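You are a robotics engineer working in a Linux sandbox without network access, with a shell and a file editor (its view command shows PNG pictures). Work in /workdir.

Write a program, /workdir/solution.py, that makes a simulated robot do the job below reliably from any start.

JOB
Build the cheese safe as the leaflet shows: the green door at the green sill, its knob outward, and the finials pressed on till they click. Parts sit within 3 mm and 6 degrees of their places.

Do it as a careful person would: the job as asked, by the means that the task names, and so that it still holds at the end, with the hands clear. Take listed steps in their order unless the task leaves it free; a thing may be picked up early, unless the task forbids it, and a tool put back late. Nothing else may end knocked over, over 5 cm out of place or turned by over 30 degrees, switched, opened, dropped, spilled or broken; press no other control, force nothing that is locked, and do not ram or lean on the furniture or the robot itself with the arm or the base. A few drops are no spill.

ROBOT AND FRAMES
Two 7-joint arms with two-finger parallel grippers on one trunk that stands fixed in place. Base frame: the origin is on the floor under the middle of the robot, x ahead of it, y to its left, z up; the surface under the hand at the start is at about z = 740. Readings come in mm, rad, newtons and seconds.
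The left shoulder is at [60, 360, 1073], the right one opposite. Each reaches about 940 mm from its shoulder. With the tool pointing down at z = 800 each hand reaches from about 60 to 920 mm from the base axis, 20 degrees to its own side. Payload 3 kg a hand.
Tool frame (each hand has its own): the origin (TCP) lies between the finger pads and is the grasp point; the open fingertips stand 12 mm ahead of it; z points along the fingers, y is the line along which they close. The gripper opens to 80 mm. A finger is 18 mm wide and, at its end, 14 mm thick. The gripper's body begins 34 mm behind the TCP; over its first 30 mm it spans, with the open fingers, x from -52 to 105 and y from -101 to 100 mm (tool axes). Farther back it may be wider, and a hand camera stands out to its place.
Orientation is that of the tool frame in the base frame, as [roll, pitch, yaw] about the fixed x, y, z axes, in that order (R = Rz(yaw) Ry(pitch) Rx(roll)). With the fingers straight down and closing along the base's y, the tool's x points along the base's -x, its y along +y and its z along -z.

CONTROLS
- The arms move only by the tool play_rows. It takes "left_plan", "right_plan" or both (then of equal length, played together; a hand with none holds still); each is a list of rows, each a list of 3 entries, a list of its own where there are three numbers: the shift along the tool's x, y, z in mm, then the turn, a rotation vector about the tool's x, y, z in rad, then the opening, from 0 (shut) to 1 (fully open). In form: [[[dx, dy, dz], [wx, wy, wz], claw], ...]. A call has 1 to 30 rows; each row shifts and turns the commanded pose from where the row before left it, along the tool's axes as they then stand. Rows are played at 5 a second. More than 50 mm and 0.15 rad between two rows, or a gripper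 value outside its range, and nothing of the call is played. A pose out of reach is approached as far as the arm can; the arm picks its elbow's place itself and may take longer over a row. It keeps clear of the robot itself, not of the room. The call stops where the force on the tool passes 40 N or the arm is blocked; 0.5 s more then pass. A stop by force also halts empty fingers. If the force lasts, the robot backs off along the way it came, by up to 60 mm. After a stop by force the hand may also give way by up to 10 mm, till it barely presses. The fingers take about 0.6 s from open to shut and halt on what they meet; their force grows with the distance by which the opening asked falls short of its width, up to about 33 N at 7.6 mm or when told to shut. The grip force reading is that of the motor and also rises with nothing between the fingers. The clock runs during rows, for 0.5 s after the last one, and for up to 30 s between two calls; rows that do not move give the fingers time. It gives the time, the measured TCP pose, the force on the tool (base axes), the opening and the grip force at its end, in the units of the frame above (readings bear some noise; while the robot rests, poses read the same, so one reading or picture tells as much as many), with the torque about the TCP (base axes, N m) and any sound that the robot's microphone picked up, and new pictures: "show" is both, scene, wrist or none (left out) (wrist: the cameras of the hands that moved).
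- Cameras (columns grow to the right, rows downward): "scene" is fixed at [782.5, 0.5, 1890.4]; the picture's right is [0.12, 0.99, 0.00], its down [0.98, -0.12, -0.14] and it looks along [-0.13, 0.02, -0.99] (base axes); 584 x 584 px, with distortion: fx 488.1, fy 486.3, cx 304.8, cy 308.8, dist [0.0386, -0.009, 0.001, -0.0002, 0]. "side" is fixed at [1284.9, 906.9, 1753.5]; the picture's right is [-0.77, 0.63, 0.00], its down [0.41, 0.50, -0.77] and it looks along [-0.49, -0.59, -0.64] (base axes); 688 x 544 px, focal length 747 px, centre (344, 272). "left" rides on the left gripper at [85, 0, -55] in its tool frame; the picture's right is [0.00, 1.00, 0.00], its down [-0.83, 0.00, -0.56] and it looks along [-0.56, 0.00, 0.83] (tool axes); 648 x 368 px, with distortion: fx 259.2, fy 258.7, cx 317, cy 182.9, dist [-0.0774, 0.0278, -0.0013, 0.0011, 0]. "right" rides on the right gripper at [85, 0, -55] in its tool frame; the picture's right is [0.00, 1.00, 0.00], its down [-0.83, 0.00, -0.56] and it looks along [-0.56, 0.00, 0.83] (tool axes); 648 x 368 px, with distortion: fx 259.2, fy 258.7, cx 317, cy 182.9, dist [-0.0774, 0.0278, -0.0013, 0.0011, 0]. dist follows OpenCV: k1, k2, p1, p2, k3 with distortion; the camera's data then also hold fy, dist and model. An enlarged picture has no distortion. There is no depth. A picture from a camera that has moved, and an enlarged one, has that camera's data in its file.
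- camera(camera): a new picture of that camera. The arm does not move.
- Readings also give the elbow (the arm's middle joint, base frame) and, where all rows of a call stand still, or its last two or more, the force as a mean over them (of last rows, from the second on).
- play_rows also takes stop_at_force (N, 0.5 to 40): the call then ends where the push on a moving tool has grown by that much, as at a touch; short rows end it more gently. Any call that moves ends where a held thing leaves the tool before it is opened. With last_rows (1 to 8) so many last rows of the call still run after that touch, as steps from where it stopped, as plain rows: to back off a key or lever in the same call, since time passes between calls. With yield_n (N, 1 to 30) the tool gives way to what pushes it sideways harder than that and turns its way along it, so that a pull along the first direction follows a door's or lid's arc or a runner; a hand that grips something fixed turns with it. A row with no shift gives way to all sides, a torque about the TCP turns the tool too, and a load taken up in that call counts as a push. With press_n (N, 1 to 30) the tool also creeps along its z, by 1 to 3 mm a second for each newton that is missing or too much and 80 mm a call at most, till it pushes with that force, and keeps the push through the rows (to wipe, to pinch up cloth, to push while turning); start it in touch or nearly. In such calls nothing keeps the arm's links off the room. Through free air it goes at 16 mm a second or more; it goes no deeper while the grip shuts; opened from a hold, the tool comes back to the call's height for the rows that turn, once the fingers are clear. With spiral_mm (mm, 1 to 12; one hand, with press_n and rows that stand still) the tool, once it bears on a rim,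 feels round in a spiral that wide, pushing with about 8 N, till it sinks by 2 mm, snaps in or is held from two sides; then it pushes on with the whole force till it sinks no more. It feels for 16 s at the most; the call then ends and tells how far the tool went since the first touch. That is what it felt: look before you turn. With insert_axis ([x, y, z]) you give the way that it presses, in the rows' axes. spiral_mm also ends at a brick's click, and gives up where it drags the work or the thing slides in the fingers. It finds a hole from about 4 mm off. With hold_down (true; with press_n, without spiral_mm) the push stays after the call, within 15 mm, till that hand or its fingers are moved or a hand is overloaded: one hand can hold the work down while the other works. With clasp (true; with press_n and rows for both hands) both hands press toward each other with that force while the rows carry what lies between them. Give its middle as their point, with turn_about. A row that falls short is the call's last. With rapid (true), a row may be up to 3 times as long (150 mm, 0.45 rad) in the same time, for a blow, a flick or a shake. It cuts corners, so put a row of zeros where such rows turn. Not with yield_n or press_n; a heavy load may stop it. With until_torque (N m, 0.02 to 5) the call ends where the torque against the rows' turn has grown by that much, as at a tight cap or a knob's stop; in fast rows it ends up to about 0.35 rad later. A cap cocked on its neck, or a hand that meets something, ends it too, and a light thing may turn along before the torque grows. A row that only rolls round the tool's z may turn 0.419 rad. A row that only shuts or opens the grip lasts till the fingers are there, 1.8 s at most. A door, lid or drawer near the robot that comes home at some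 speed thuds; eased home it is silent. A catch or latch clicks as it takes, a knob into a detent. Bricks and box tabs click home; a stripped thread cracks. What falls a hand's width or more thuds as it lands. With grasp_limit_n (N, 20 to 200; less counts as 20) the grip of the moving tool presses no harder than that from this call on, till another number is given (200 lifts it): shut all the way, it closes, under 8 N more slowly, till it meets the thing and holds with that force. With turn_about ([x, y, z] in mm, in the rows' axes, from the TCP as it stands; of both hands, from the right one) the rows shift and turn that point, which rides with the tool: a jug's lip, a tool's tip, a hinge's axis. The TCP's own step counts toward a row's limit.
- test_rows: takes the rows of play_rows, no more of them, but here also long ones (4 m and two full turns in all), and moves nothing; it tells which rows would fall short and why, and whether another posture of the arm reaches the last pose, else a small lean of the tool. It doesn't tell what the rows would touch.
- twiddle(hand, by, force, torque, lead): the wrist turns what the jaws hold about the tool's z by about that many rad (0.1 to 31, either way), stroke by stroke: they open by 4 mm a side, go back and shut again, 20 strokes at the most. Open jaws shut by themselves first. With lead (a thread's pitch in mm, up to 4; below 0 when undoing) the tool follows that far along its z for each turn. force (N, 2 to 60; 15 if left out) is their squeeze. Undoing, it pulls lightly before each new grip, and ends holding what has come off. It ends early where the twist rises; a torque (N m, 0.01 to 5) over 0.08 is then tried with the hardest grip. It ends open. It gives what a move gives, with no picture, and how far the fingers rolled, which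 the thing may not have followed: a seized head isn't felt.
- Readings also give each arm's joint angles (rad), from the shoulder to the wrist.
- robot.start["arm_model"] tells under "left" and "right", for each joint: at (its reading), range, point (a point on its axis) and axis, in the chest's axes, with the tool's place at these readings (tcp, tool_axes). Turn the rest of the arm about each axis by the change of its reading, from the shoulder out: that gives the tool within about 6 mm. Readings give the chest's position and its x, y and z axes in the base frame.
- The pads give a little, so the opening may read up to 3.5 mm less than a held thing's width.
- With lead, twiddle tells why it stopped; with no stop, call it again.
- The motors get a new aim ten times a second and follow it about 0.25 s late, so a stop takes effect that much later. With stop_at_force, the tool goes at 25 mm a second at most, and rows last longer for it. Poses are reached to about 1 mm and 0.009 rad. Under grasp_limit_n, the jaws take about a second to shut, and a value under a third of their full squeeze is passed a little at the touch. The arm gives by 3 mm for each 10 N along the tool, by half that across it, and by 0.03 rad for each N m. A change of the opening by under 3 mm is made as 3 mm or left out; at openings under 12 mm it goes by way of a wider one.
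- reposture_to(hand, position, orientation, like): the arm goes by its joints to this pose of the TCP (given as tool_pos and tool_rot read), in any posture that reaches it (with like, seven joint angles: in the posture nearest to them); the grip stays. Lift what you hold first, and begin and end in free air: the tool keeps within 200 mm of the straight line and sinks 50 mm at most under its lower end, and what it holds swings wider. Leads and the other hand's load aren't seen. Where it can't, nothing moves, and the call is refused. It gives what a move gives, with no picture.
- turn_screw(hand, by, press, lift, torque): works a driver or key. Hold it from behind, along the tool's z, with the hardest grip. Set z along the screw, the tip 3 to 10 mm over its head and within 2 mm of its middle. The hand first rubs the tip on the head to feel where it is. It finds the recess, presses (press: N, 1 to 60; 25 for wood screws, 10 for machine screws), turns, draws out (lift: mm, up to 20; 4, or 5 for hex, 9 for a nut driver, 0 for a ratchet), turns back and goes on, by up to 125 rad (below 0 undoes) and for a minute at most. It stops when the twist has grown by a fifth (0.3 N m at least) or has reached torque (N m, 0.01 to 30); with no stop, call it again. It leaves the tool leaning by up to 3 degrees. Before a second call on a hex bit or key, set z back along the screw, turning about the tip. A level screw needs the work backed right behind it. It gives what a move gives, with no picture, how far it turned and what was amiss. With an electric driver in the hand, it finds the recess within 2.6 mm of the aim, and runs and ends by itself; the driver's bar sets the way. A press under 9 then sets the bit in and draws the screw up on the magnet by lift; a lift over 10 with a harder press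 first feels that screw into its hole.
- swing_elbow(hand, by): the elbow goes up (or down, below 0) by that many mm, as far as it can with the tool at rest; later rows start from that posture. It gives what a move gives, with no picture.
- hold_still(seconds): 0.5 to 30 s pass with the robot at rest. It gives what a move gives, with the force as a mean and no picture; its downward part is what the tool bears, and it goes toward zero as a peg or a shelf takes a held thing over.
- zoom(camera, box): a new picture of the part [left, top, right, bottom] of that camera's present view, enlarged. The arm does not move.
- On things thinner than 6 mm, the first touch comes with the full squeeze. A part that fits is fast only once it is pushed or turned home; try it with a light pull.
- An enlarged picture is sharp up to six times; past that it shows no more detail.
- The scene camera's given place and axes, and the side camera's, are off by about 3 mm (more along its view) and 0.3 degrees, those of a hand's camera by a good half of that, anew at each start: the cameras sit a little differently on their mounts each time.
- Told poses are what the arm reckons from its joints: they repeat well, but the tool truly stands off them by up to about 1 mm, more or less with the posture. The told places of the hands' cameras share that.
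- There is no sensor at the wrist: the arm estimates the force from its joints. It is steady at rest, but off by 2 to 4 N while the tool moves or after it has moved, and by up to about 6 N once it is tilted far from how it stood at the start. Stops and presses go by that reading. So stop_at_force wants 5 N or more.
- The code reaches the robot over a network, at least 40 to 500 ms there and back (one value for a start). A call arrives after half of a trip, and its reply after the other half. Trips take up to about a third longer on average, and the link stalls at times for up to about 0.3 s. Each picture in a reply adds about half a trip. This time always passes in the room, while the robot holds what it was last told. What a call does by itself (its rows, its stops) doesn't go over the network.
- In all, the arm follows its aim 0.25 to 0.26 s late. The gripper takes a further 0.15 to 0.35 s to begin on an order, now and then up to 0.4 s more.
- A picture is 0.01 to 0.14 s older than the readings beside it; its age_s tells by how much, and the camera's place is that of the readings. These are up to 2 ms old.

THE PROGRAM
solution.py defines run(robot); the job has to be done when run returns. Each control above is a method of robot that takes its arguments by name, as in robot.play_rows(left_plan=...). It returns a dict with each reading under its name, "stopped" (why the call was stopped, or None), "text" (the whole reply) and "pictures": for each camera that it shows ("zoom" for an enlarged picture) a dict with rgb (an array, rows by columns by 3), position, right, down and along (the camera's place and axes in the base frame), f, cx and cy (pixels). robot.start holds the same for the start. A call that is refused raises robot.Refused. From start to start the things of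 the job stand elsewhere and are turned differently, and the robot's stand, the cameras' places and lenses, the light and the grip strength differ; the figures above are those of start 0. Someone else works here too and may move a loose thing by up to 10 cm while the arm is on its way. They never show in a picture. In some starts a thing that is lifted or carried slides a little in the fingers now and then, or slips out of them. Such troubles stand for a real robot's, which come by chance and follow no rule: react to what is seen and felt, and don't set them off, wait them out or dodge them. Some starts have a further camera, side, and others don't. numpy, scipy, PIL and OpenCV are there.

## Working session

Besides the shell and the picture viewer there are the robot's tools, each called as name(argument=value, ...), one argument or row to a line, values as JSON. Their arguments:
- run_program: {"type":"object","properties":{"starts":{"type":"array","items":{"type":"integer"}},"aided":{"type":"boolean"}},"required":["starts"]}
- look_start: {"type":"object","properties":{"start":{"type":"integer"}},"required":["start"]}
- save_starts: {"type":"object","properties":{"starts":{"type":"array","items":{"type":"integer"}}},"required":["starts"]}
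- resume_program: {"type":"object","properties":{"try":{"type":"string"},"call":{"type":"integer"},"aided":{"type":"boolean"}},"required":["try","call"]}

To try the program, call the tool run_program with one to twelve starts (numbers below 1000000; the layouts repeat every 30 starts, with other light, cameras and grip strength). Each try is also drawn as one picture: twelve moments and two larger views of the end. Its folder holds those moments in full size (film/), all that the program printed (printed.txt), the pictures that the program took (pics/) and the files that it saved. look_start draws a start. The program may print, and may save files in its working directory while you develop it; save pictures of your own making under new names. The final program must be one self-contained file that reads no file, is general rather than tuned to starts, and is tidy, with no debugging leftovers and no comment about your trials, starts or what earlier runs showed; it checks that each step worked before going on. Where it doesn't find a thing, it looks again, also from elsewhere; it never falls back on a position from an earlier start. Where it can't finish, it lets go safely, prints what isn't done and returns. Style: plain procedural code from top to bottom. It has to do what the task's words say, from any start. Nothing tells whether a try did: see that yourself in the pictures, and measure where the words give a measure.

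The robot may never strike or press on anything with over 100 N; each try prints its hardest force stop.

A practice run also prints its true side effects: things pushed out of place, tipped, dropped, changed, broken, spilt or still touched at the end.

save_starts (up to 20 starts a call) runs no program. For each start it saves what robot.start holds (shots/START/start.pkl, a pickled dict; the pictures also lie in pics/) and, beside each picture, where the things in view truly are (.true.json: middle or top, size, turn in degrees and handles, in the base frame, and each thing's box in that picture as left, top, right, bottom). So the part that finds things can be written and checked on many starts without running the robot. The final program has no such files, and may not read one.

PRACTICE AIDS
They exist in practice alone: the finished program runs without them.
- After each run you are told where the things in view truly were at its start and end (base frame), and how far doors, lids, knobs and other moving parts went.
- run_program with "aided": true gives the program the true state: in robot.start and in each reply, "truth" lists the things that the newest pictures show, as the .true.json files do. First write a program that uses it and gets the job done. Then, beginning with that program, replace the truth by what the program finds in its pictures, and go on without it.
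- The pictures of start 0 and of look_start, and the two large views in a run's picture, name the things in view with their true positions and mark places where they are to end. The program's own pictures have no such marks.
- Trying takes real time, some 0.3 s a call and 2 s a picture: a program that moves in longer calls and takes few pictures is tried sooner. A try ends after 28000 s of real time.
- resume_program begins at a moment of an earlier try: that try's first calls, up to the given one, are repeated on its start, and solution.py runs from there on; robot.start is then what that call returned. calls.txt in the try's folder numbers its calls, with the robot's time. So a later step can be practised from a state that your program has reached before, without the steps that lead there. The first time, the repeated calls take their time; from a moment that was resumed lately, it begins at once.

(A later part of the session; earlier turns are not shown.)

```bash
cd /workdir && cat src/g_job.py | head -520
```

```text
# ---------------------------------------------------------------- the job

def grips_of(height, yaws, tilts, turns, thick, offset=0, cost=0):
    """Grips at a height on a thing's axis, offset toward the camera; tilt 0 is along that axis, and above 0 the camera dips."""
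    return [(cost + min((tilt / 25) ** 2, 4), shift(0, 0, height) @ turn("z", yaw) @ DOWN @ shift(offset, 0, 0) @ turn("y", -tilt), turns, thick)
            for yaw in yaws for tilt in tilts]


def side_grips(height, yaws, tilts, turns, cost=0):
    """Grips from the side, short enough of the axis for the fingertips to clear what the thing lies on."""
    return [grip for sign in (-1, 1) for grip in grips_of(height, yaws, sign * np.array(tilts), turns, 24, sign * 5.5, cost)]


def askew(grips):
    """The grips, each also turned a little either way; the fingers turn the thing true as they shut."""
    return [(cost, grip, np.concatenate([turns @ grip @ turn("z", skew) @ inverse(grip) for skew in (0, -12, 12)]), thick + 3)
            for cost, grip, turns, thick in grips]


def slab_grips(kind, yaws):
    """The pads go under the top rail, beside the door's knob, so that the rail rests on them; failing that, on the rail."""
    return (grips_of(112, yaws, (0, 8, -8, 14, -14), TURNS[kind], 2, 23)
            + grips_of(129, yaws, (0, 10, 20, -15, -30), TURNS[kind], 6, 23, 4))


def rough_grips(name):
    """Grips on a finial from above, at any angle to its axis."""
    pose = THINGS[name]["pose"]
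    middle = inverse(pose) @ along(UP, carry(pose, FINIAL_MIDDLE), pose[:3, 2])
    return [(height + 3 * abs(np.sin(2 * yaw * DEG)) + (tilt / 30) ** 2, middle @ shift(0, 0, height) @ turn("z", yaw) @ DOWN @ turn("y", tilt),
             spins(360), FINIAL_HIGH * abs(np.sin(yaw * DEG)) + 24 * abs(np.cos(yaw * DEG)))
            for height in (5, 9) for yaw in range(0, 360, 30) for tilt in range(-45, 46, 15)]


SQUARE = (0, 90, 180, 270)
GRIPS = {"post": grips_of(135, SQUARE, (0, 15, -15, -30), TURNS["post"], 24),
         "panel": slab_grips("panel", (90,)),
         "door": slab_grips("door", (90, 270)),
         "roof": grips_of(32, (0,), (0,), TURNS["roof"], 26) + grips_of(32, (0,), (15, -15, -30), TURNS["roof"], 26, 0, 1.5),
         "finial": grips_of(17, (0,), (0, 20, -20, -40), TURNS["finial"], 24) + grips_of(23, (0,), (0,), spins(15), 24, 0, 2)}
FALLEN_POST_GRIPS = [grip for height, tilts, cost in (
    (138, (20, 45, 60, 70, 80, 90), 5), (124, (45, 60, 75, 90), 4), (100, (60, 75, 90), 4), (60, (90, 105, 120), 1),
    (35, (90, 105, 120), 0), (14, (90, 100, 110, 120, 135), 1), (2, (90, 100, 110, 120, 135), 2))
    for grip in side_grips(height, SQUARE, tilts, TURNS["post"], cost)]
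HEMMED_POST_GRIPS = askew([grip for height in range(12, 133, 8) for grip in side_grips(height, SQUARE, (95, 108), TURNS["post"])])
LOW_POST_GRIPS = [grip for height in (8, 75) for grip in grips_of(height, SQUARE, (90, -90, 120, -120), TURNS["post"], 24)]
LYING_FINIAL_GRIPS = side_grips(16, (0,), (60, 70, 80, 90), spins(180))
UPENDED_FINIAL_GRIPS = side_grips(16, (0,), (120, 135, 150), spins(30))
LEDGES = [turn("z", yaw) @ shift(82, y, ROOF_TOP) for yaw in SQUARE for y in (-25, 0, 25)]
# How high over its seat a part may first touch, and from how high it is measured against the safe.
ENTRY = {"post": TENON, "panel": POST_HIGH, "door": POST_HIGH, "roof": PIN_TOP - POST_HIGH, "finial": PIN_TOP - ROOF_TOP}
HOVER = {"post": 60, "panel": PIN_TOP + 25, "door": PIN_TOP + 25, "roof": 45, "finial": 30}
PROBES = [(0, 0), (1.5, 0), (-1.5, 0), (0, 1.5), (0, -1.5), (3, 0), (-3, 0), (1.5, 1.5), (-1.5, -1.5), (1.5, -1.5), (-1.5, 1.5),
          (0, 3), (0, -3), (4.5, 0), (-4.5, 0)]
MEETING = shift(560, 0, TABLE + 420)   # where the hands pass a post
ROUNDS = 40           # how often the work may be taken up again in all
PATIENCE = 8          # and how often without a part coming into place


def move_held(name, pose, step=FAST):
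    """Moves the hand so that the thing it holds comes to the pose."""
    hand = THINGS[name]["on"]
    move(hand, pose @ inverse(THINGS[name]["pose"]) @ tool(hand), step=step)


def easiest(costs):
    """Of each hand's costs, the hand and the choice that cost least; the other hand is parked."""
    costs = np.array([costs[hand] for hand in HANDS])
    if not np.isfinite(costs).any():
        raise Trouble("no hand reaches there")
    which, best = np.unravel_index((costs + variety(costs.shape)).argmin(), costs.shape)
    park(HANDS[1 - which])
    return HANDS[which], best


def approach(name, plans):
    """Goes over the thing for the first plan that the arm can follow, and gives that plan."""
    for plan in islice(plans, 10):
        hand = plan["hand"]
        park(other_hand(hand))
        STATE["opening"][hand] = plan["opening"]
        travel(hand, aloft(hand, plan["pick"]), plan["posture"])
        if reaches(hand, plan["path"]):
            return plan
    raise Trouble(f"there is no way to move the {name}")


def last_look(name, hand):
    """Puts right where a thing is from just over it."""
    thing, views = THINGS[name], [look(hand, room_of(name, 10))]
    kind, axes = thing["kind"], frame(None, room_of(name).mean(0))
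    if kind in FLAT:
        refit(name, views, (6, 6, 0.5, 0, 0, 4), axes, [thing["pose"] @ turn("y", tip) for tip in (0, -7, 7)])
        thing["pose"] = levelled(thing["pose"])
    else:
        refit(name, views, (6, 6, 2, 0, 0, 0 if kind == "finial" and upright(name) else 4), axes)
    if kind == "finial":
        rest_finial(name)
    if kind == "door" and agreement(views, KNOB, thing["pose"] @ turn("z", 180)) > max(agreement(views, KNOB, thing["pose"]), 0):
        thing["pose"] = thing["pose"] @ turn("z", 180)
        raise Trouble("the door's knob is on its other side")


def close_on(name, hand, pose, thick):
    if feel_to(hand, pose, 10) > 3:
        raise Trouble(f"the fingers met something near the {name}")
    set_jaws(hand, 0)
    if not max(min(thick, 24) - 5, 1) < reading(hand, "width") < thick + 3:
        raise Trouble(f"the fingers did not close on the {name}")


def take(name, plan):
    """Picks a thing up as planned and carries it over its goal."""
    hand, thing = plan["hand"], THINGS[name]
    on_thing = inverse(thing["pose"]) @ plan["pick"]
    distance = room_of(name)[:, 2].max() + 32 - plan["pick"][2, 3]
    hover = backed(plan["pick"], distance)
    move(hand, at_height(hover, max(hover[2, 3], CLEAR)), hover, step=30)
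    last_look(name, hand)
    pick = thing["pose"] @ on_thing
    move(hand, backed(pick, distance - 10), step=SLOW)
    close_on(name, hand, pick, plan["thick"])
    thing.update(way_back=dict(plan, home=inverse(THINGS["rack"]["pose"]) @ thing["pose"], bearer=thing["on"]), on=hand, pose=tool(hand) @ inverse(plan["grip"]))
    move(hand, raised(STATE["aim"][hand], 25), step=6)
    rise(hand, plan["high"])
    move(hand, *plan["across"])


def measure(name, bearer, seat, earlier=()):
    """Measures the held part and, unless that hides it, what is to bear it, in one picture."""
    hand, kind = THINGS[name]["on"], THINGS[name]["kind"]
    mouth = carry(THINGS[bearer]["pose"] @ seat, corners_of([box((-60, 60), (-60, 60), (0, ENTRY[kind]))]))
    views = [look(hand, np.vstack([room_of(name, 8), mouth]))]
    refit_held(name, views)
    if kind != "roof":
        refit_bearer(bearer, [*earlier, *views])
    return views


def measure_panel(name, bearer):
    """Measures a held panel and what is to bear it. The other hand's camera sees its face; its own sees it
    edge-on, which tells best where it is sideways."""
    hand = THINGS[name]["on"]
    own = look(hand)
    refit_bearer(bearer, [own])
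    across = look_across(other_hand(hand), np.vstack([room_of(name, 30), room_of(bearer)]), THINGS[name]["pose"][:3, 0])
    refit_held(name, [own, in_step(across, bearer)])
    refit(name, [own], (0, 3, 0, 2, 0, 1.5), tool(hand), least=0)


def between_posts(seat, hand):
    """A panel's seat put right to where the tops of its two posts are seen, as these may lean a little."""
    tops = []
    for end in carry(seat, [(0, -PITCH, 0), (0, PITCH, 0)]):
        post = min(named("post"), key=lambda name: np.linalg.norm(THINGS[name]["pose"][:3, 3] - end))
        pose = THINGS[post]["pose"]
        view = look(hand, carry(pose, corners_of([box((-25, 25), (-25, 25), (100, PIN_TOP))])))
        seen, support = fit([view], POST_TOP, pose, (3, 3, 0, 0, 0, 2), None, boxes_but(post))
        tops.append((seen if support > 0.4 else pose)[:3, 3])
    return along(UP, np.mean(tops, 0), np.cross(tops[1] - tops[0], UP))


def come_over(name, pose):
    """Brings the held thing down exactly to a pose, and tells whether nothing was in its way.
    Friction leaves the arm a little off, but alike each time it comes down."""
    thing, hand = THINGS[name], THINGS[name]["on"]
    if feel_to(hand, pose @ inverse(thing["pose"]) @ tool(hand), 10) > 4:
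        return False
    for _ in range(3):
        change = at_height(levelled(pose), 0) @ inverse(at_height(levelled(thing["pose"]), 0))
        if np.abs(carry(change, room_of(name)) - room_of(name)).max() < 0.4:
            break
        aim = change @ STATE["aim"][hand]
        move(hand, raised(aim, 6), aim, step=GENTLE)
    return True


def enters(name, bearer):
    """Lowers a held panel a little and looks whether both corners went down.
    One that catches turns it in the fingers, with a force too small to feel."""
    thing, hand = THINGS[name], THINGS[name]["on"]
    before = carry(thing["pose"], PANEL_FEET)
    if feel_to(hand, raised(STATE["aim"][hand], -12), 8, 2) > 3:
        return False
    measure_panel(name, bearer)
    return (before - carry(thing["pose"], PANEL_FEET))[:, 2].min() > 9.5


def lower(name, goal, entry, started=lambda: True):
    """Lowers the held thing on to the goal and tells whether it got there; if not, it is lifted clear again."""
    thing, hand = THINGS[name], THINGS[name]["on"]
    if come_over(name, raised(goal, entry + 4)) and started():
        feel_to(hand, raised(STATE["aim"][hand], goal[2, 3] - thing["pose"][2, 3] - 9), 8)
    height = thing["pose"][2, 3] - goal[2, 3]
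    if abs(height) > 6:
        move(hand, raised(STATE["aim"][hand], max(HOVER[thing["kind"]] - height, 6)), step=SLOW)
    if height < -6:
        raise Trouble(f"there is nothing under the {name}")
    return height < 6


def feel_in(name, bearer, seat, entry):
    """Brings a held post, roof or finial into a seat; after a miss it is measured again and tried a little aside.
    A post is measured where its end shows against the dark of the socket."""
    thing, hand = THINGS[name], THINGS[name]["on"]
    from_high = measure(name, bearer, seat)
    for attempt, (ahead, aside) in enumerate(PROBES[:1] + PROBES):
        hover = (HOVER[thing["kind"]] + 7 * (attempt % 3)) * UP
        if thing["kind"] == "post":
            sight = camera_view(hand)["pose"][:3, 3] - thing["pose"][:3, 3]
            sight -= 12 * unit(sight * [1, 1, 0])
            hover = sight * hover[2] / sight[2] - 12 * unit(sight * [1, 1, 0])
        move_held(name, shift(*hover) @ THINGS[bearer]["pose"] @ seat, 25)
        measure(name, bearer, seat, from_high if thing["kind"] == "finial" else [])
        side = unit(tool(hand)[:3, 1] * [1, 1, 0])
        if lower(name, shift(*(ahead * np.cross(side, UP) + aside * side)) @ THINGS[bearer]["pose"] @ seat, entry):
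            return
    raise Trouble(f"the {name} would not go in")


def slide_in(name, bearer, seat, entry):
    """Brings a held panel into its grooves or its slot. It is measured from beside them, where it hides neither post."""
    thing, hand = THINGS[name], THINGS[name]["on"]
    shoulder = carry(inverse(THINGS[bearer]["pose"] @ seat), STATE["arm"][hand]["points"][1])
    for aside, ahead in PROBES:
        move_held(name, THINGS[bearer]["pose"] @ seat @ shift(np.copysign(40, shoulder[0]), 0, HOVER["panel"]), 25)
        measure_panel(name, bearer)
        goal = THINGS[bearer]["pose"] @ seat
        if gaps((goal @ inverse(thing["pose"]) @ tool(hand))[None], PALM, obstacles_but(name))[0] < 0 or lean(thing["pose"]) > 18:
            raise Trouble(f"the {name} has swung in the fingers")
        goal = (between_posts(goal, hand) if bearer == "floor" else goal) @ shift(aside, ahead, 0)
        move_held(name, raised(goal, HOVER["panel"]), 20)
        if lower(name, goal, entry, partial(enters, name, bearer)):
            return
    raise Trouble(f"the {name} would not go in")


def straighten(name, slot):
    """Stands a panel that has swung in the fingers on its low corner, beside its slot in the rack, and rolls it upright."""
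    thing, hand = THINGS[name], THINGS[name]["on"]
    foot = PANEL_FEET[carry(thing["pose"], PANEL_FEET)[:, 2].argmin()]
    inward = np.sign(carry(inverse(slot), THINGS["rack"]["pose"][:3, 3])[0])
    spot = carry(slot, foot + [20 * inward, 0, SLOT_DEEP])
    move(hand, shift(*(spot - carry(thing["pose"], foot)) * [1, 1, 0]) @ STATE["aim"][hand], step=20)
    if not 2 < feel_to(hand, raised(STATE["aim"][hand], spot[2] - carry(thing["pose"], foot)[2] - 10), 6) < 16:
        rise(hand, tool(hand)[2, 3] + 150, SLOW)
        raise Trouble(f"the {name} did not touch the rack where it should")
    corner, start = thing["pose"] @ shift(*foot), STATE["aim"][hand]
    rolled = sweep(corner, levelled(corner), 0, 12) @ inverse(corner)
    play(hand, [frame(start[:3, :3], point) for point in carry_each(rolled, start[:3, 3])], GENTLE, press_n=12)
    thing["pose"] = rolled[-1] @ corner @ shift(*-foot)
    move(hand, raised(STATE["aim"][hand], HOVER["panel"] - SLOT_DEEP), step=20)


def let_go(name, opening):
    hand = THINGS[name]["on"]
    THINGS[name]["on"] = None
    set_jaws(hand, opening)
    move(hand, backed(STATE["aim"][hand], 40), step=SLOW)


def bear_down(hand, force, clicks=np.inf):
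    """Pushes down from a light touch, harder and harder, up to the force or till more than so many clicks were heard."""
    touch = STATE["aim"][hand]
    for depth in range(2, 36, 2):
        if STATE["clicks"] > clicks or reading(hand, "force")[2] > force or play(hand, [raised(touch, -depth)], step=1.5):
            break
        STATE["aim"][hand] = raised(touch, -depth)


def press(hand, clicks, force):
    """Presses on a finial till it clicks, and eases off without pulling on it."""
    touch = STATE["aim"][hand]
    bear_down(hand, force, clicks)
    play(hand, [at_height(touch, tool(hand)[2, 3])], step=GENTLE)


def press_head(name):
    """Presses a finial that sits on its pin with the shut fingertips."""
    head, clicks = carry(THINGS[name]["pose"], [0, 0, FINIAL_HIGH + 12]), STATE["clicks"]
    poses = np.concatenate([shift(*head) @ spins(30) @ DOWN @ turn("y", tilt) for tilt in (0, 15, -15, 30)])
    hand, best = easiest({hand: pose_costs(hand, poses, 0, obstacles_but(name)) + np.repeat([0, 1, 1, 3], 12) for hand in HANDS})
    STATE["opening"][hand] = 0
    travel(hand, aloft(hand, poses[best]))
    move(hand, raised(poses[best], 40), raised(poses[best], 15), step=25)
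    feel_to(hand, raised(poses[best], -4), 6, GENTLE)
    press(hand, clicks, 40)
    move(hand, raised(STATE["aim"][hand], 30), step=SLOW)


def set_in(name, plan):
    """Puts the held part into its place in the safe, lets go and looks whether it sits there or has stuck higher up."""
    hand, thing, clicks = plan["hand"], THINGS[name], STATE["clicks"]
    kind = thing["kind"]
    seat = inverse(THINGS["floor"]["pose"]) @ plan["place"] @ inverse(plan["grip"])
    (slide_in if kind in FLAT else feel_in)(name, "floor", seat, ENTRY[kind])
    if kind == "finial":
        press(hand, clicks, 30)
    let_go(name, plan["opening"])
    thing.update(pose=THINGS["floor"]["pose"] @ seat, read=False, clicked=STATE["clicks"] > clicks)
    starts = [raised(thing["pose"], height) for height in (0, *np.arange(10, min(ENTRY[kind], 30) + 5, 6))]
    views = [look(hand, room_of(name, 15))] + ([in_step(look(other_hand(hand), room_of(name, 60)), "floor")] if kind in FLAT else [])
    refit(name, views, (3, 3, 3, 1, 1, 0 if kind == "finial" else 2), None, starts, 0.2)
    if not note_seat(name):
        raise Trouble(f"the {name} does not sit in its place")
    STATE["setbacks"] = 0


def set_down(name, plan):
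    """Sets a held finial down on the planned spot and looks how it has come to rest."""
    hand, goal = plan["hand"], plan["place"] @ inverse(plan["grip"])
    move_held(name, raised(goal, 45), 25)
    if lean(goal) < 1:
        refit_held(name, [look(hand, room_of(name, 15))])
        if not lower(name, goal, 6):
            raise Trouble(f"something is in the way of the {name}")
    else:
        feel_to(hand, raised(STATE["aim"][hand], -53), 7)
    let_go(name, plan["opening"])
    inspect_finial(name)


def meeting_costs(hand, poses):
    """What it costs this hand to come to each pose, along its fingers and from its own side."""
    costs = sum(pose_costs(hand, poses @ shift(0, 0, -back), OPEN, obstacles_but()) for back in (0, 190))
    return np.where(poses[:, 1, 2] * SIDE[hand] < 0.1, costs + 2 * poses[:, 2, 2] ** 2, np.inf)


def setting_costs(hand, poses):
    """What it costs this hand to come down on each pose with a post."""
    return sum(pose_costs(hand, raised(poses, height), 44, obstacles_but()) for height in (0, 190))


def hand_over(name, grips):
    """Passes a held post to the other hand, which takes it by the easiest of the grips; gives that grip."""
    thing, hand = THINGS[name], PALM + finger_boxes(50)
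    giver, taker = thing["on"], other_hand(thing["on"])
    offers = np.array([MEETING @ turn("z", yaw) @ turn("x", tip) @ turn("z", side) @ DOWN
                       for yaw in (0, -30, 30) for tip in range(-90, 91, 15) for side in (-90, 90)])
    takes = inverse(tool(giver)) @ thing["pose"] @ np.array([grip[1] for grip in grips])
    costs = np.array([grip[0] + 3 * take[2, 2] + 60 / gap + meeting_costs(taker, offers @ take) if gap > 15 else np.full(len(offers), np.inf)
                      for grip, take, gap in zip(grips, takes, gaps(takes, hand, hand))]) + meeting_costs(giver, offers)
    if not np.isfinite(costs).any():
        raise Trouble(f"the hands cannot pass the {name}")
    which, offer = np.unravel_index((costs + variety(costs.shape)).argmin(), costs.shape)
    grip = grips[which][1]
    move(giver, at_height(aloft(giver, STATE["aim"][giver]), MEETING[2, 3]))
    travel(giver, offers[offer])
    STATE["opening"][taker] = 50
    travel(taker, thing["pose"] @ grip @ shift(0, 0, -190))
    try:
        move(taker, thing["pose"] @ grip @ shift(0, 0, -80), step=25)
        refit_held(name, [look(camera, room_of(name, 15)) for camera in HANDS])
        move(taker, thing["pose"] @ grip @ shift(0, 0, -55), step=SLOW)
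        close_on(name, taker, thing["pose"] @ grip, 24)
        thing.update(on=taker, pose=tool(taker) @ inverse(grip), way_back=None)
    finally:
        empty = taker if thing["on"] == giver else giver
        set_jaws(empty, 50)
        play(empty, [STATE["aim"][empty] @ shift(0, 0, -190)], 20)
        park(empty)
    return grip


def pass_and_set_in(name, plan):
    """Passes a held post from hand to hand till one that reaches a free seat has it by its top, and puts it in."""
    seats, height = THINGS["floor"]["pose"] @ np.array(SEATS["post"])[free_seats("post")], plan["grip"][2, 3]
    grips = {hand: [(cost + setting_costs(hand, seats @ grip).min(), grip) for cost, grip, _, _ in GRIPS["post"]] for hand in HANDS}
    able = [hand for hand in HANDS if min(cost for cost, _ in grips[hand]) < np.inf]
    if not able:
        raise Trouble(f"no hand reaches a seat for the {name}")
    while height > 80 or other_hand(THINGS[name]["on"]) not in able:
        height = hand_over(name, LOW_POST_GRIPS)[2, 3]
    hand = other_hand(THINGS[name]["on"])
    grip = hand_over(name, grips[hand])
    place = seats[setting_costs(hand, seats @ grip).argmin()] @ grip
    postures, costs = postures_for(STATE["arm"][hand], place[None])
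    travel(hand, at_height(aloft(hand, place), MEETING[2, 3]), postures[0, costs.argmin()])
    move(hand, raised(place, 190))
    set_in(name, {"hand": hand, "place": place, "grip": grip, "opening": 44})


def put_back(name):
    """Returns a held thing to where it was taken; if that has failed before, sets it down where it is."""
    thing = THINGS[name]
    hand, plan = thing["on"], thing["way_back"]
    if thing["kind"] not in FLAT or STATE["setbacks"] > PATIENCE:
        thing["way_back"] = None
    if plan:
        high = max(carrying_height(name, dict(plan, grip=inverse(thing["pose"]) @ tool(hand))), plan["high"])
        way = [at_height(pose, high) for pose in (plan["pick"], *plan["across"])]
        nearest = np.argmin([sum(apart(pose, at_height(tool(hand), high))) for pose in way])
        play(hand, [at_height(STATE["aim"][hand], high)], 20)
        play(hand, way[nearest::-1])
        move(hand, at_height(plan["pick"], min(high, tool(hand)[2, 3])))
    if not plan or plan["bearer"] != "rack":
        feel_to(hand, raised(STATE["aim"][hand], TABLE - room_of(name)[:, 2].min() - 4), 6)
    elif thing["kind"] in FLAT:
        measure_panel(name, "rack")
        if lean(thing["pose"]) > 5:
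            straighten(name, THINGS["rack"]["pose"] @ plan["home"])
        slide_in(name, "rack", plan["home"], SLOT_DEEP)
    else:
        feel_in(name, "rack", plan["home"], SLOT_DEEP)
    let_go(name, plan["opening"] if plan else 50)


def free_hands():
    for hand in HANDS:
        if held_by(hand):
            put_back(held_by(hand))
        elif tool(hand)[2, 3] < CLEAR - 5:
            set_jaws(hand, min(max(STATE["opening"][hand], reading(hand, "width") + 12, 36), OPEN))
            play(hand, [backed(STATE["aim"][hand], 40)], SLOW)


def plans_to_seats(name, seat_costs):
    kind = THINGS[name]["kind"]
    goals = [(cost, THINGS["floor"]["pose"] @ SEATS[kind][k], set_in) for k, cost in seat_costs.items() if upright(name)]
    return carry_plans(name, GRIPS[kind], goals, 44 if kind in FLAT else 20)


def supposing(poses, question):
    """The answer to the question if things were at these poses."""
    now = {name: THINGS[name]["pose"] for name in poses}
    for name, pose in poses.items():
        THINGS[name]["pose"] = pose
    answer = question()
    for name, pose in now.items():
        THINGS[name]["pose"] = pose
    return answer


def plans_to_pass(name):
    """Ways to lift a post, however it lies, for the other hand to take."""
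    goals = [(0, THINGS[name]["pose"], pass_and_set_in)]
    return chain(carry_plans(name, FALLEN_POST_GRIPS + GRIPS["post"], goals, 14), carry_plans(name, HEMMED_POST_GRIPS, goals, 11))


def plans_to_ledge(name):
    """Ways to stand a finial on the edge of the safe's roof."""
    goals = [(0, THINGS["floor"]["pose"] @ ledge, set_down) for ledge in LEDGES]
    return carry_plans(name, GRIPS["finial"] if upright(name) else LYING_FINIAL_GRIPS, goals, 14)


def barred_later(name, pose):
    """Whether a finial at this pose could not be taken once the safe is roofed."""
    roofed = {other: THINGS["floor"]["pose"] @ seat for kind in SEATS for other, seat in zip(named(kind), SEATS[kind])}
    return supposing({**roofed, name: pose}, lambda: next(plans_to_ledge(name), {"cost": np.inf})["cost"] > 8)


def plans_aside(name):
    """Ways to put a finial down in the open, on or beside the roof board, so that it can be taken from there."""
    board, pose = THINGS["board"]["pose"], THINGS[name]["pose"]
    side = np.sign(carry(inverse(board), THINGS["floor"]["pose"][:3, 3])[1])
    spots = [carry(board, (x, -side * 180, 0)) for x in (10, 90)] + [carry(board, (118, -side * y, BOARD_THICK)) for y in (0, 70)]
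    rests = [np.eye(4)] if upright(name) else [shift(0, 0, 16) @ spin @ turn("y", 90) @ shift(*-FINIAL_MIDDLE) for spin in spins(45)]
    poses = np.array([shift(*spot) @ rest for spot in spots for rest in rests])
    room = gaps(poses, FINIAL["bulk"], boxes_but(name, "board"))
    goals = [(0, goal, set_down) for gap, goal in zip(room, poses) if gap > 20 and not barred_later(name, goal)]
    if upright(name):
        return carry_plans(name, GRIPS["finial"], goals, 12)
    return carry_plans(name, UPENDED_FINIAL_GRIPS if lean(pose) > 150 else LYING_FINIAL_GRIPS + rough_grips(name), goals, 12)


def carry_out(name, plans):
    plan = approach(name, plans)
    STATE["in work"] = name
    take(name, plan)
    plan["finish"](name, plan)
    STATE["in work"] = None


def carry_first(choices):
    """Carries out the first of the (name, way to plan) for which there is a plan."""
    for name, way in choices:
        plans = way(name)
        first = next(plans, None)
        if first:
            return carry_out(name, chain([first], plans))
    raise Trouble("there is no way to take the next part")


def seat_choices(kind):
    """Shares out the free seats among the loose parts so that all are within reach; parts out of the rack and hard ones come first."""
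    names, seats = loose(kind), free_seats(kind)
    costs = np.array([[next(plans_to_seats(name, {k: 0}), {"cost": 50})["cost"] for k in seats] for name in names])
    for row, column in sorted(zip(*linear_sum_assignment(costs)), key=lambda pair: (THINGS[names[pair[0]]]["on"] == "rack", -(costs[pair] % 50))):
        yield names[row], partial(plans_to_seats, seat_costs={k: 0 if k == seats[column] else 10 for k in seats})


def read_posts(names):
    """Finds which way these posts' grooves face, unless that is known; one that is wrong in the safe counts as loose again."""
    names = [name for name in names if not THINGS[name].get("read")]
    views = look_round(np.vstack([room_of(name) for name in names]), 3 if names[0] in built() else 2) if names else []
    for name in names:
        seat = THINGS[name]["pose"]
        read_grooves(name, views)
        if name in built():
            THINGS[name].update({"pose": seat} if apart(seat, THINGS[name]["pose"])[1] < 45 else {"on": None})


def place_posts():
    for _ in range(16):
        read_posts(loose("post") or named("post"))
        if not loose("post"):
            return
        passes = [(name, plans_to_pass) for name in loose("post")]
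        carry_first(chain((choice for choice in passes if not upright(choice[0])), seat_choices("post"), passes))
    raise Trouble("the posts would not all go in")


def place_roof():
    """The held roof hides the safe, so the hand that is to carry it looks first."""
    hand = next(plans_to_seats("roof", {0: 0}), {"hand": "left"})["hand"]
    refit_bearer("floor", look_round(room_of("floor") + 100 * UP, 2, [hand]))
    carry_out("roof", plans_to_seats("roof", {0: 0}))
```

```bash
cd /workdir && sed -n 520,700p src/g_job.py
```

```text
def place_finials():
    for name in loose("finial"):
        with suppress(Trouble):
            inspect_finial(name)
    for _ in range(16):
        if not free_seats("finial"):
            return
        ways = [partial(plans_to_seats, seat_costs=dict.fromkeys(free_seats("finial"), 0)), plans_to_ledge, plans_aside]
        carry_first((name, way) for way in ways for name in loose("finial"))
    raise Trouble("the finials would not all go on")


def press_finials():
    """Presses on the finials, the doubtful ones first, till a click has been heard for each."""
    for name in sorted(named("finial"), key=lambda name: THINGS[name].get("clicked", False)):
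        if STATE["clicks"] < len(CORNERS):
            press_head(name)
    if STATE["clicks"] < len(CORNERS):
        raise Trouble("a finial has not clicked")


def clear_strays():
    """Moves aside each finial that lies too close to the floor, as far as the fingers can get at it yet."""
    for name in loose("finial"):
        if np.abs(carry(inverse(THINGS["floor"]["pose"]) @ THINGS[name]["pose"], FINIAL_MIDDLE)[:2]).max() < 230:
            inspect_finial(name)
            plans = list(islice(plans_aside(name), 10)) if barred_later(name, THINGS[name]["pose"]) else []
            if plans:
                carry_out(name, plans)


def draw_floor_near(force):
    """Slides the floor, pressing on it with the force, to the middle between rack and roof board, near enough for both arms."""
    floor, rack = THINGS["floor"]["pose"], THINGS["rack"]["pose"]
    middle = (rack[:3, 3] + THINGS["roof"]["pose"][:3, 3]) / 2
    if built() or floor[0, 3] < max(rack[0, 3] - 35, 600) + 30:
        return
    home = shift(max(rack[0, 3] - 35, 600), middle[1], floor[2, 3]) @ turn("z", heading(rack) + np.round((heading(floor) - heading(rack)) / 90) * 90)
    toward = unit(carry(inverse(floor), home[:3, 3]))
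    grips = np.concatenate([shift(*toward * lead + 12 * UP) @ spins(90) @ DOWN for lead in (20, 55, -15)])
    costs = {hand: sum(pose_costs(hand, raised(end, 8) @ grips, OPEN, obstacles_but("floor")) for end in (floor, home)) for hand in HANDS}
    if not np.isfinite(list(costs.values())).any():
        return
    hand, best = easiest({hand: cost + np.repeat([0, 0, 2], 4) for hand, cost in costs.items()})
    grip = grips[best]
    STATE["opening"][hand] = 64
    travel(hand, at_height(home @ grip, HIGH))
    move(hand, raised(floor @ grip, 190))
    find_again("floor", [look(hand, room_of("floor", 60))])
    if apart(floor, THINGS["floor"]["pose"])[0] > 12:
        return
    floor = THINGS["floor"]["pose"]
    move(hand, raised(floor @ grip, 15), step=30)
    if feel_to(hand, raised(floor @ grip, -6), 6, GENTLE) > 2:
        before = tool(hand)
        for _ in range(3):
            bear_down(hand, force)
            if not play(hand, [at_height(home @ inverse(floor) @ before, STATE["aim"][hand][2, 3])], step=6):
                break
        set_pose("floor", at_height(levelled(tool(hand) @ inverse(before) @ floor), floor[2, 3]))
    play(hand, [raised(STATE["aim"][hand], 35)], step=SLOW)
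    move(hand, raised(STATE["aim"][hand], 160))
    find_again("floor", [look(hand, room_of("floor", 80))])


def take_stock(round_number):
    """Looks over the table for the safe and for each part whose place is in doubt."""
    overview = survey(round_number)
    if not THINGS:
        find_kit(overview, round_number < 2)
    else:
        find_again("floor", overview)
        for name in ("rack", "board"):
            with suppress(Trouble):
                find_again(name, overview)
    name = STATE.pop("in work", None)
    if name in THINGS and name not in built():
        lose(name)
    for name in missing("panel", "door", "roof"):
        find_slab(name, overview)
    for name in missing("post"):
        find_post(name)
    for name in missing("finial"):
        find_finial(name, overview)


def build():
    for force in (16, 20, 24, 20, 16, 24):
        draw_floor_near(force)
    if loose("roof"):
        clear_strays()
    place_posts()
    for kind in FLAT:
        while loose(kind):
            carry_first(seat_choices(kind))
    if loose("roof"):
        place_roof()
    place_finials()
    press_finials()


def run(robot):
    begin(robot)
    for hand in HANDS:
        calibrate(hand)
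    for round_number in range(ROUNDS):
        try:
            free_hands()
            take_stock(round_number)
            build()
            break
        except (Trouble, robot.Refused) as trouble:
            print("Taking stock again:", trouble)
            STATE["setbacks"] += 1
        if STATE["setbacks"] > PATIENCE:
            break
    for step in (free_hands, free_hands, partial(park, "left"), partial(park, "right")):
        try:
            step()
        except (Trouble, robot.Refused) as trouble:
            print("While drawing back:", trouble)
    undone = [f"the {name} is not in place" for name in PARTS if name not in built()]
    undone += ["not every finial has clicked"] * (STATE["clicks"] < len(CORNERS))
    print("Not done: " + "; ".join(undone) if undone else "The cheese safe is built.")
```

```bash
cd /workdir && cat src/f_find.py
```

```text
# ---------------------------------------------------------------- finding the things

PARTS = [f"post {k}" for k in (1, 2, 3, 4)] + [f"panel {k}" for k in (1, 2, 3)] + ["door", "roof"] + [f"finial {k}" for k in (1, 2, 3, 4)]
FLAT = ("panel", "door")
ROOF_TOP = POST_HIGH + ROOF_THICK
# The places of the parts in the safe, and the turns that leave a part looking the same.
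SEATS = {"post": [shift(x, y, 0) @ turn("z", 90 * k) for k, (x, y) in enumerate(CORNERS)],
         "panel": [turn("z", yaw) @ shift(PITCH, 0, 0) for yaw in (90, 180, 270)],
         "door": [shift(PITCH, 0, 0)],
         "roof": [shift(0, 0, POST_HIGH)],
         "finial": [shift(x, y, ROOF_TOP) for x, y in CORNERS]}
TURNS = {"post": spins(360), "panel": spins(180), "door": spins(360), "roof": spins(90), "finial": spins(30)}
# How far a part may sit off in the fingers (tool axes, mm and degrees).
PLAY = {"post": (2.5, 1.5, 4, 1, 3, 1), "panel": (10, 1.5, 4, 1, 4, 1), "roof": (3, 2, 4, 2, 3.5, 4), "finial": (3, 2, 4, 2, 6, 2)}
# How each large thing is searched for: its shape, its height, its turns, and points on it of a known colour.
FULL_RACK = combined([(RACK, np.eye(4))] + [(model, shift(x, y, z)) for x in RACK_SLOTS for model, y, z in ((POST, 100, 26), (PANEL, -40, 12))])
SEARCHES = {
    "floor": (FLOOR, FLOOR_THICK, 360, [(97, y, 0) for y in range(-44, 45, 11)], cool),
    "roof": (ROOF, BOARD_THICK + 10, 90, [(x, y, 55) for x in (-7, 7) for y in (-7, 7)], green),
    "rack": (FULL_RACK, 0, 360, [(RACK_SLOTS[-1], y, 145) for y in range(-100, 21, 20)], green),
    "board": (BOARD, 0, 180, [], green),
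    "leaflet": (LEAFLET, 0, 360, [(96 - 152 * k, y, 264 * k) for k in (0.1, 0.5, 0.9) for y in (-195, -100, 0, 100, 195)], white)}


def add_thing(name, pose, on=None):
    THINGS[name] = {"kind": name.split()[0], "pose": pose, "on": on}


def named(*kinds):
    return [name for name, thing in THINGS.items() if thing["kind"] in kinds]


def built():
    return [name for name, thing in THINGS.items() if thing["on"] == "floor"]


def loose(kind):
    return [name for name in named(kind) if name not in built()]


def missing(*kinds):
    return [name for name in PARTS if name.split()[0] in kinds and name not in THINGS]


def upright(name):
    return lean(THINGS[name]["pose"]) < 8


def free_seats(kind):
    taken = [THINGS[name]["seat"] for name in named(kind) if name in built()]
    return [k for k in range(len(SEATS[kind])) if k not in taken]


def note_seat(name):
    """Counts a part as built if it sits in a free seat, and tells whether it does."""
    thing = THINGS[name]
    for k in free_seats(thing["kind"]):
        for pose in THINGS["floor"]["pose"] @ SEATS[thing["kind"]][k] @ TURNS[thing["kind"]]:
            mm, degrees = apart(pose, thing["pose"])
            if mm < 6 and degrees < 20:
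                thing.update(pose=pose, on="floor", seat=k)
                return True
    return False


def boxes_but(*names):
    """The boxes of all things that stand about, but these."""
    return [b for name, thing in THINGS.items() if name not in names + ("leaflet",) and thing["on"] not in HANDS for b in boxes_of(name)]


def laden(name):
    """The shape of a thing with all that it bears, and the boxes of the other things."""
    names = [other for other, thing in THINGS.items() if name in (other, thing["on"])]
    parts = [(SHAPES[THINGS[other]["kind"]], inverse(THINGS[name]["pose"]) @ THINGS[other]["pose"]) for other in names]
    return combined(parts), boxes_but(*names)


def ground(point, reach):
    """The corners of the room over the table round a point."""
    return corners_of([box(point[0] + np.array([-reach, reach]), point[1] + np.array([-reach, reach]), (TABLE, TABLE + 60))])


def survey(round_number):
    """Pictures of the whole table from both hands, which then stand aside, and from the fixed cameras."""
    views = []
    for hand in HANDS:
        park(other_hand(hand))
        STATE["opening"][hand] = OPEN
        for x, yaw in ((520, 0), (660, -160)):
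            travel(hand, shift(x, SIDE[hand] * (200 + 90 * (round_number % 3)), HIGH + 110) @ turn("z", SIDE[hand] * yaw) @ DOWN)
            views.append(look(hand))
        park(hand)
    return views + [look(camera) for camera in STATE["camera"] if camera not in HANDS]


def find(kind, views, near=None):
    """The pose of a large thing, or None."""
    model, height, turns, marks, colour = SEARCHES[kind]
    found = []
    for guess in search(views, model, shift(0, 0, TABLE + height), range(0, turns, 3), marks, colour, near):
        pose, support = fit(views, model, guess, (8, 8, 3, 0, 0, 4))
        if support > 0.24 and (not marks or colour_at(views, carry(pose, marks), colour) > 0.35):
            found.append((support, at_height(pose, TABLE + height)))
    return max(found, key=lambda f: f[0])[1] if found else None


def find_kit(views, patient):
    """Finds the floor, the rack with its parts, the roof on its board and the leaflet."""
    poses = {kind: find(kind, views) for kind in ("floor", "roof", "rack")}
    for kind, radius in (("board", 130), ("leaflet", 400)):
        poses[kind] = None if poses["roof"] is None else find(kind, views, (poses["roof"][:3, 3], radius))
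    for kind, pose in poses.items():
        if pose is None and (kind != "leaflet" or patient):
            raise Trouble(f"the {kind} was not found")
    if carry(inverse(poses["board"]), poses["roof"][:3, 3])[0] > 0:
        poses["board"] = poses["board"] @ turn("z", 180)
    for kind, pose in poses.items():
        if pose is not None:
            add_thing(kind, pose, "board" if kind == "roof" else None)
    for k, x in enumerate(RACK_SLOTS, 1):
        add_thing(f"post {k}", poses["rack"] @ shift(x, 100, 26), "rack")
        add_thing(f"panel {k}" if k < 4 else "door", poses["rack"] @ shift(x, -40, 12), "rack")


def refit(name, views, spread, axes=None, starts=None, least=0.28):
    """Puts right what is noted of a thing that should be about where it was, or at one of the starts."""
    if THINGS[name]["on"] in HANDS:
        views = [dict(view, hiders=view["hands"]) for view in views]
    model, others = laden(name)
    pose, support = best_fit(views, model, starts or [THINGS[name]["pose"]], spread, axes, others)
    if support < least:
        raise Trouble(f"the {name} is not where it was")
    set_pose(name, pose)


def refit_bearer(name, views):
    """Puts right where the floor or the rack stands on the table."""
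    set_pose(name, at_height(THINGS[name]["pose"], TABLE + SEARCHES[name][1]))
    refit(name, views, (5, 5, 2, 0, 0, 2.5), least=0.22)


def refit_held(name, views):
    """Finds how a held thing sits in the fingers; it may have slid down or tipped in them, and a panel may have swung."""
    thing, hand = THINGS[name], tool(THINGS[name]["on"])

    def starts(tips, slides, runs=(0,)):
        return [raised(hand @ turn("y", tip) @ shift(run, 0, 0) @ inverse(hand) @ thing["pose"], -slide)
                for run in runs for slide in slides for tip in tips]

    if thing["kind"] in FLAT:
        try:
            refit(name, views, PLAY["panel"], hand, starts((0, -7, 7), (0, 7)), 0.38)
        except Trouble:
            refit(name, views, PLAY["panel"], hand, starts(sorted(range(-49, 50, 7), key=abs), (0, 8), (0, -17, 17)))
    else:
        refit(name, views, PLAY[thing["kind"]], hand, starts((0, -7, 7), (0, 7, 14, 21, 28)))
    if thing["kind"] == "post":
        pose, support = fit([dict(view, hiders=view["hands"]) for view in views], POST_FOOT, thing["pose"], (0, 0, 0, 0, 2, 0), hand)
        if support > 0.45:
            thing["pose"] = pose


def in_step(view, name):
    """The view with its camera shifted so that it shows the thing where that is noted."""
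    model, others = laden(name)
    pose, support = fit([view], model, THINGS[name]["pose"], (6, 6, 6, 0, 0, 0), None, others)
    return dict(view, pose=THINGS[name]["pose"] @ inverse(pose) @ view["pose"]) if support > 0.28 else view


def find_again(name, views):
    """Finds the floor, the rack or the board, with what it bears, anywhere near where it was."""
    pose, z = THINGS[name]["pose"], TABLE + SEARCHES[name][1]
    guesses = search(views, laden(name)[0], shift(0, 0, z), heading(pose) + np.arange(-42, 43, 3), near=(pose[:3, 3], 150))
    refit(name, views, (8, 8, 3, 0, 0, 4), None, [pose, *guesses], 0.22)
    set_pose(name, at_height(THINGS[name]["pose"], z))


def read_grooves(name, views):
    """Fits an upright post and finds which way its grooves face."""
    pose, others = THINGS[name]["pose"], boxes_but(name)
    fits = [[fit([view], POST, pose @ spin, (6, 6, 1, 0, 0, 3), None, others) for view in views] for spin in spins(90)]
    best = max(fits, key=lambda found: sum(agreement([view], POST, f[0], others) for view, f in zip(views, found)))
    pose, support = max(best, key=lambda f: f[1])
    if support < 0.28:
        lose(name)
        raise Trouble(f"the {name} is not where it was")
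    THINGS[name].update(pose=pose, read=True)


def top_under(points):
    """The height of the floor, the roof, the rack, the board or the table under each point."""
    tops = np.full(np.shape(points)[:-1], TABLE)
    for pose, half in [b for name in named("floor", "roof", "rack", "board") for b in boxes_of(name, "boxes")]:
        local = carry(inverse(pose), points)
        tops = np.where((np.abs(local[..., :2]) < half[:2]).all(-1) & (local[..., 2] > 0), np.maximum(tops, pose[2, 3] + half[2]), tops)
    return tops


def at_rest(pose):
    """A post's pose with its height and lean put right, if it stands or lies on something level."""
    if lean(pose) < 3:
        return levelled(pose)
    middle = pose @ POST_MIDDLE
    z = top_under(carry(pose, [(0, 0, 10), (0, 0, 70), (0, 0, 130)])).max() + 12
    lying = along(middle[:3, 2] * [1, 1, 0], (middle[0, 3], middle[1, 3], z), UP) @ spins(90)
    nearest = min(lying, key=lambda flat: apart(flat, middle)[1])
    return nearest @ inverse(POST_MIDDLE) if abs(lean(pose) - 90) < 3 and max(apart(nearest, middle)) < 12 else pose


def inspect_post(name, earlier=()):
    """Finds from close by how a post stands or lies."""
    views = [*earlier, *look_round(room_of(name, 20), 3)]
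    pose, support = fit_post(views, THINGS[name]["pose"] @ POST_MIDDLE, boxes_but(name))
    if support < 0.25:
        lose(name)
        raise Trouble(f"the {name} is not where it was")
    THINGS[name].update(pose=at_rest(pose), read=True)
    note_seat(name)


def find_post(name):
    """Looks round the place where a post was lost for whatever is shaped like one."""
    last = STATE["lost at"][name] @ POST_MIDDLE
    middle = last[:3, 3] + (variety(3) - variety(3)) * 60
    views = look_round(ground(middle, 190), 3, stereo=True)
    points = unexplained(np.vstack([surface_points(views[k:k + 3]) for k in (0, 3, 6)]), obstacles_but())
    bars = bars_in(points[np.linalg.norm((points - middle)[:, :2], axis=1) < 300], 3)
    pose, support = max((fit_post(views, bar, boxes_but()) for bar in [last] + [raised(bar, -7) for bar in bars]), key=lambda found: found[1])
    if support < 0.28:
        raise Trouble(f"the {name} was not found")
    add_thing(name, pose)
    inspect_post(name, views[::3])


def find_slab(name, overview):
    """Looks for a panel, the door or the roof where it was lost, in the rack, on the board and in the safe."""
    kind, last = name.split()[0], STATE["lost at"][name]
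    places = [(THINGS["floor"]["pose"] @ SEATS[kind][k], None) for k in free_seats(kind)]
    if kind in FLAT:
        slots = [THINGS["rack"]["pose"] @ shift(x, -40, 12) for x in RACK_SLOTS]
        places += [(slot, "rack") for slot in slots if all(apart(slot, THINGS[other]["pose"])[0] > 30 for other in named(*FLAT))]
    elif find(kind, overview) is not None:
        places.append((find(kind, overview), "board"))
    for pose, bearer in sorted(places, key=lambda place: apart(place[0], last)[0]) + [(last, None)]:
        add_thing(name, pose, bearer)
        with suppress(Trouble):
            starts = [pose @ turn("y", tip) for tip in (0, -7, 7)] + [raised(pose, height) for height in (8, 16, 24)]
            refit(name, look_round(room_of(name, 20), 2), (6, 6, 4, 2, 3, 4), None, starts, 0.32)
            note_seat(name)
            return
    del THINGS[name]
    raise Trouble(f"the {name} was not found")


def spot_finial(name, views):
    """Notes roughly where a finial is that is not known yet, if the views show one."""
    floor = THINGS["floor"]["pose"]
    greens = [b for other in named("door", "finial") for b in boxes_of(other)] + placed(floor, [box((89, 105), (-50, 50), (-1, 1))])
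    greens = [(pose, half + 5) for pose, half in greens + placed(THINGS["roof"]["pose"], ROOF["bulk"][1:])]
    levels = [(0, None), (BOARD_THICK, None), (FLOOR_THICK + 6, None)] + [(FLOOR_THICK + ROOF_TOP, (floor[:3, 3], 135))] * ("roof" in built())
    score, spot = max((green_spot(views, TABLE + z + FINIAL_MIDDLE[2], obstacles_but(), greens, near) for z, near in levels), key=lambda found: found[0])
    if score > 0.36:
        add_thing(name, shift(*(spot - FINIAL_MIDDLE)))


def find_finial(name, overview):
    """Looks for a finial all over the table, and from close by where it was lost or round the safe."""
    if name not in STATE["lost at"]:
        spot_finial(name, overview)
    if name not in THINGS:
        place = STATE["lost at"].get(name, THINGS["floor"]["pose"])[:3, 3]
        spot_finial(name, overview + look_round(ground(place, 200), 3))


def rest_finial(name):
    """Puts right the height and the lean of a finial that stands or lies on something level."""
    pose = THINGS[name]["pose"]
    middle, axis = carry(pose, FINIAL_MIDDLE), pose[:3, 2]
    level_axis, height = (UP, FINIAL_MIDDLE[2]) if lean(pose) < 12 else (unit(axis * [1, 1, 0]), 12)
    z = top_under(middle) + height
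    if axis @ level_axis > np.cos(12 * DEG) and abs(middle[2] - z) < 6:
        middle[2], axis = z, level_axis
    set_pose(name, along(axis, middle, -UP if axis[2] < 1 else (1, 0, 0)) @ shift(*-FINIAL_MIDDLE))


def inspect_finial(name):
    """Finds from two sides how a loose finial lies."""
    middle = carry(THINGS[name]["pose"], FINIAL_MIDDLE)
    pose = finial_in(look_round(middle + corners_of([box((-38, 38), (-38, 38), (-20, 20))]), 2), middle)
    if pose is None:
        lose(name)
        raise Trouble(f"the {name} is not where it was")
    set_pose(name, pose)
    rest_finial(name)
    note_seat(name)
```

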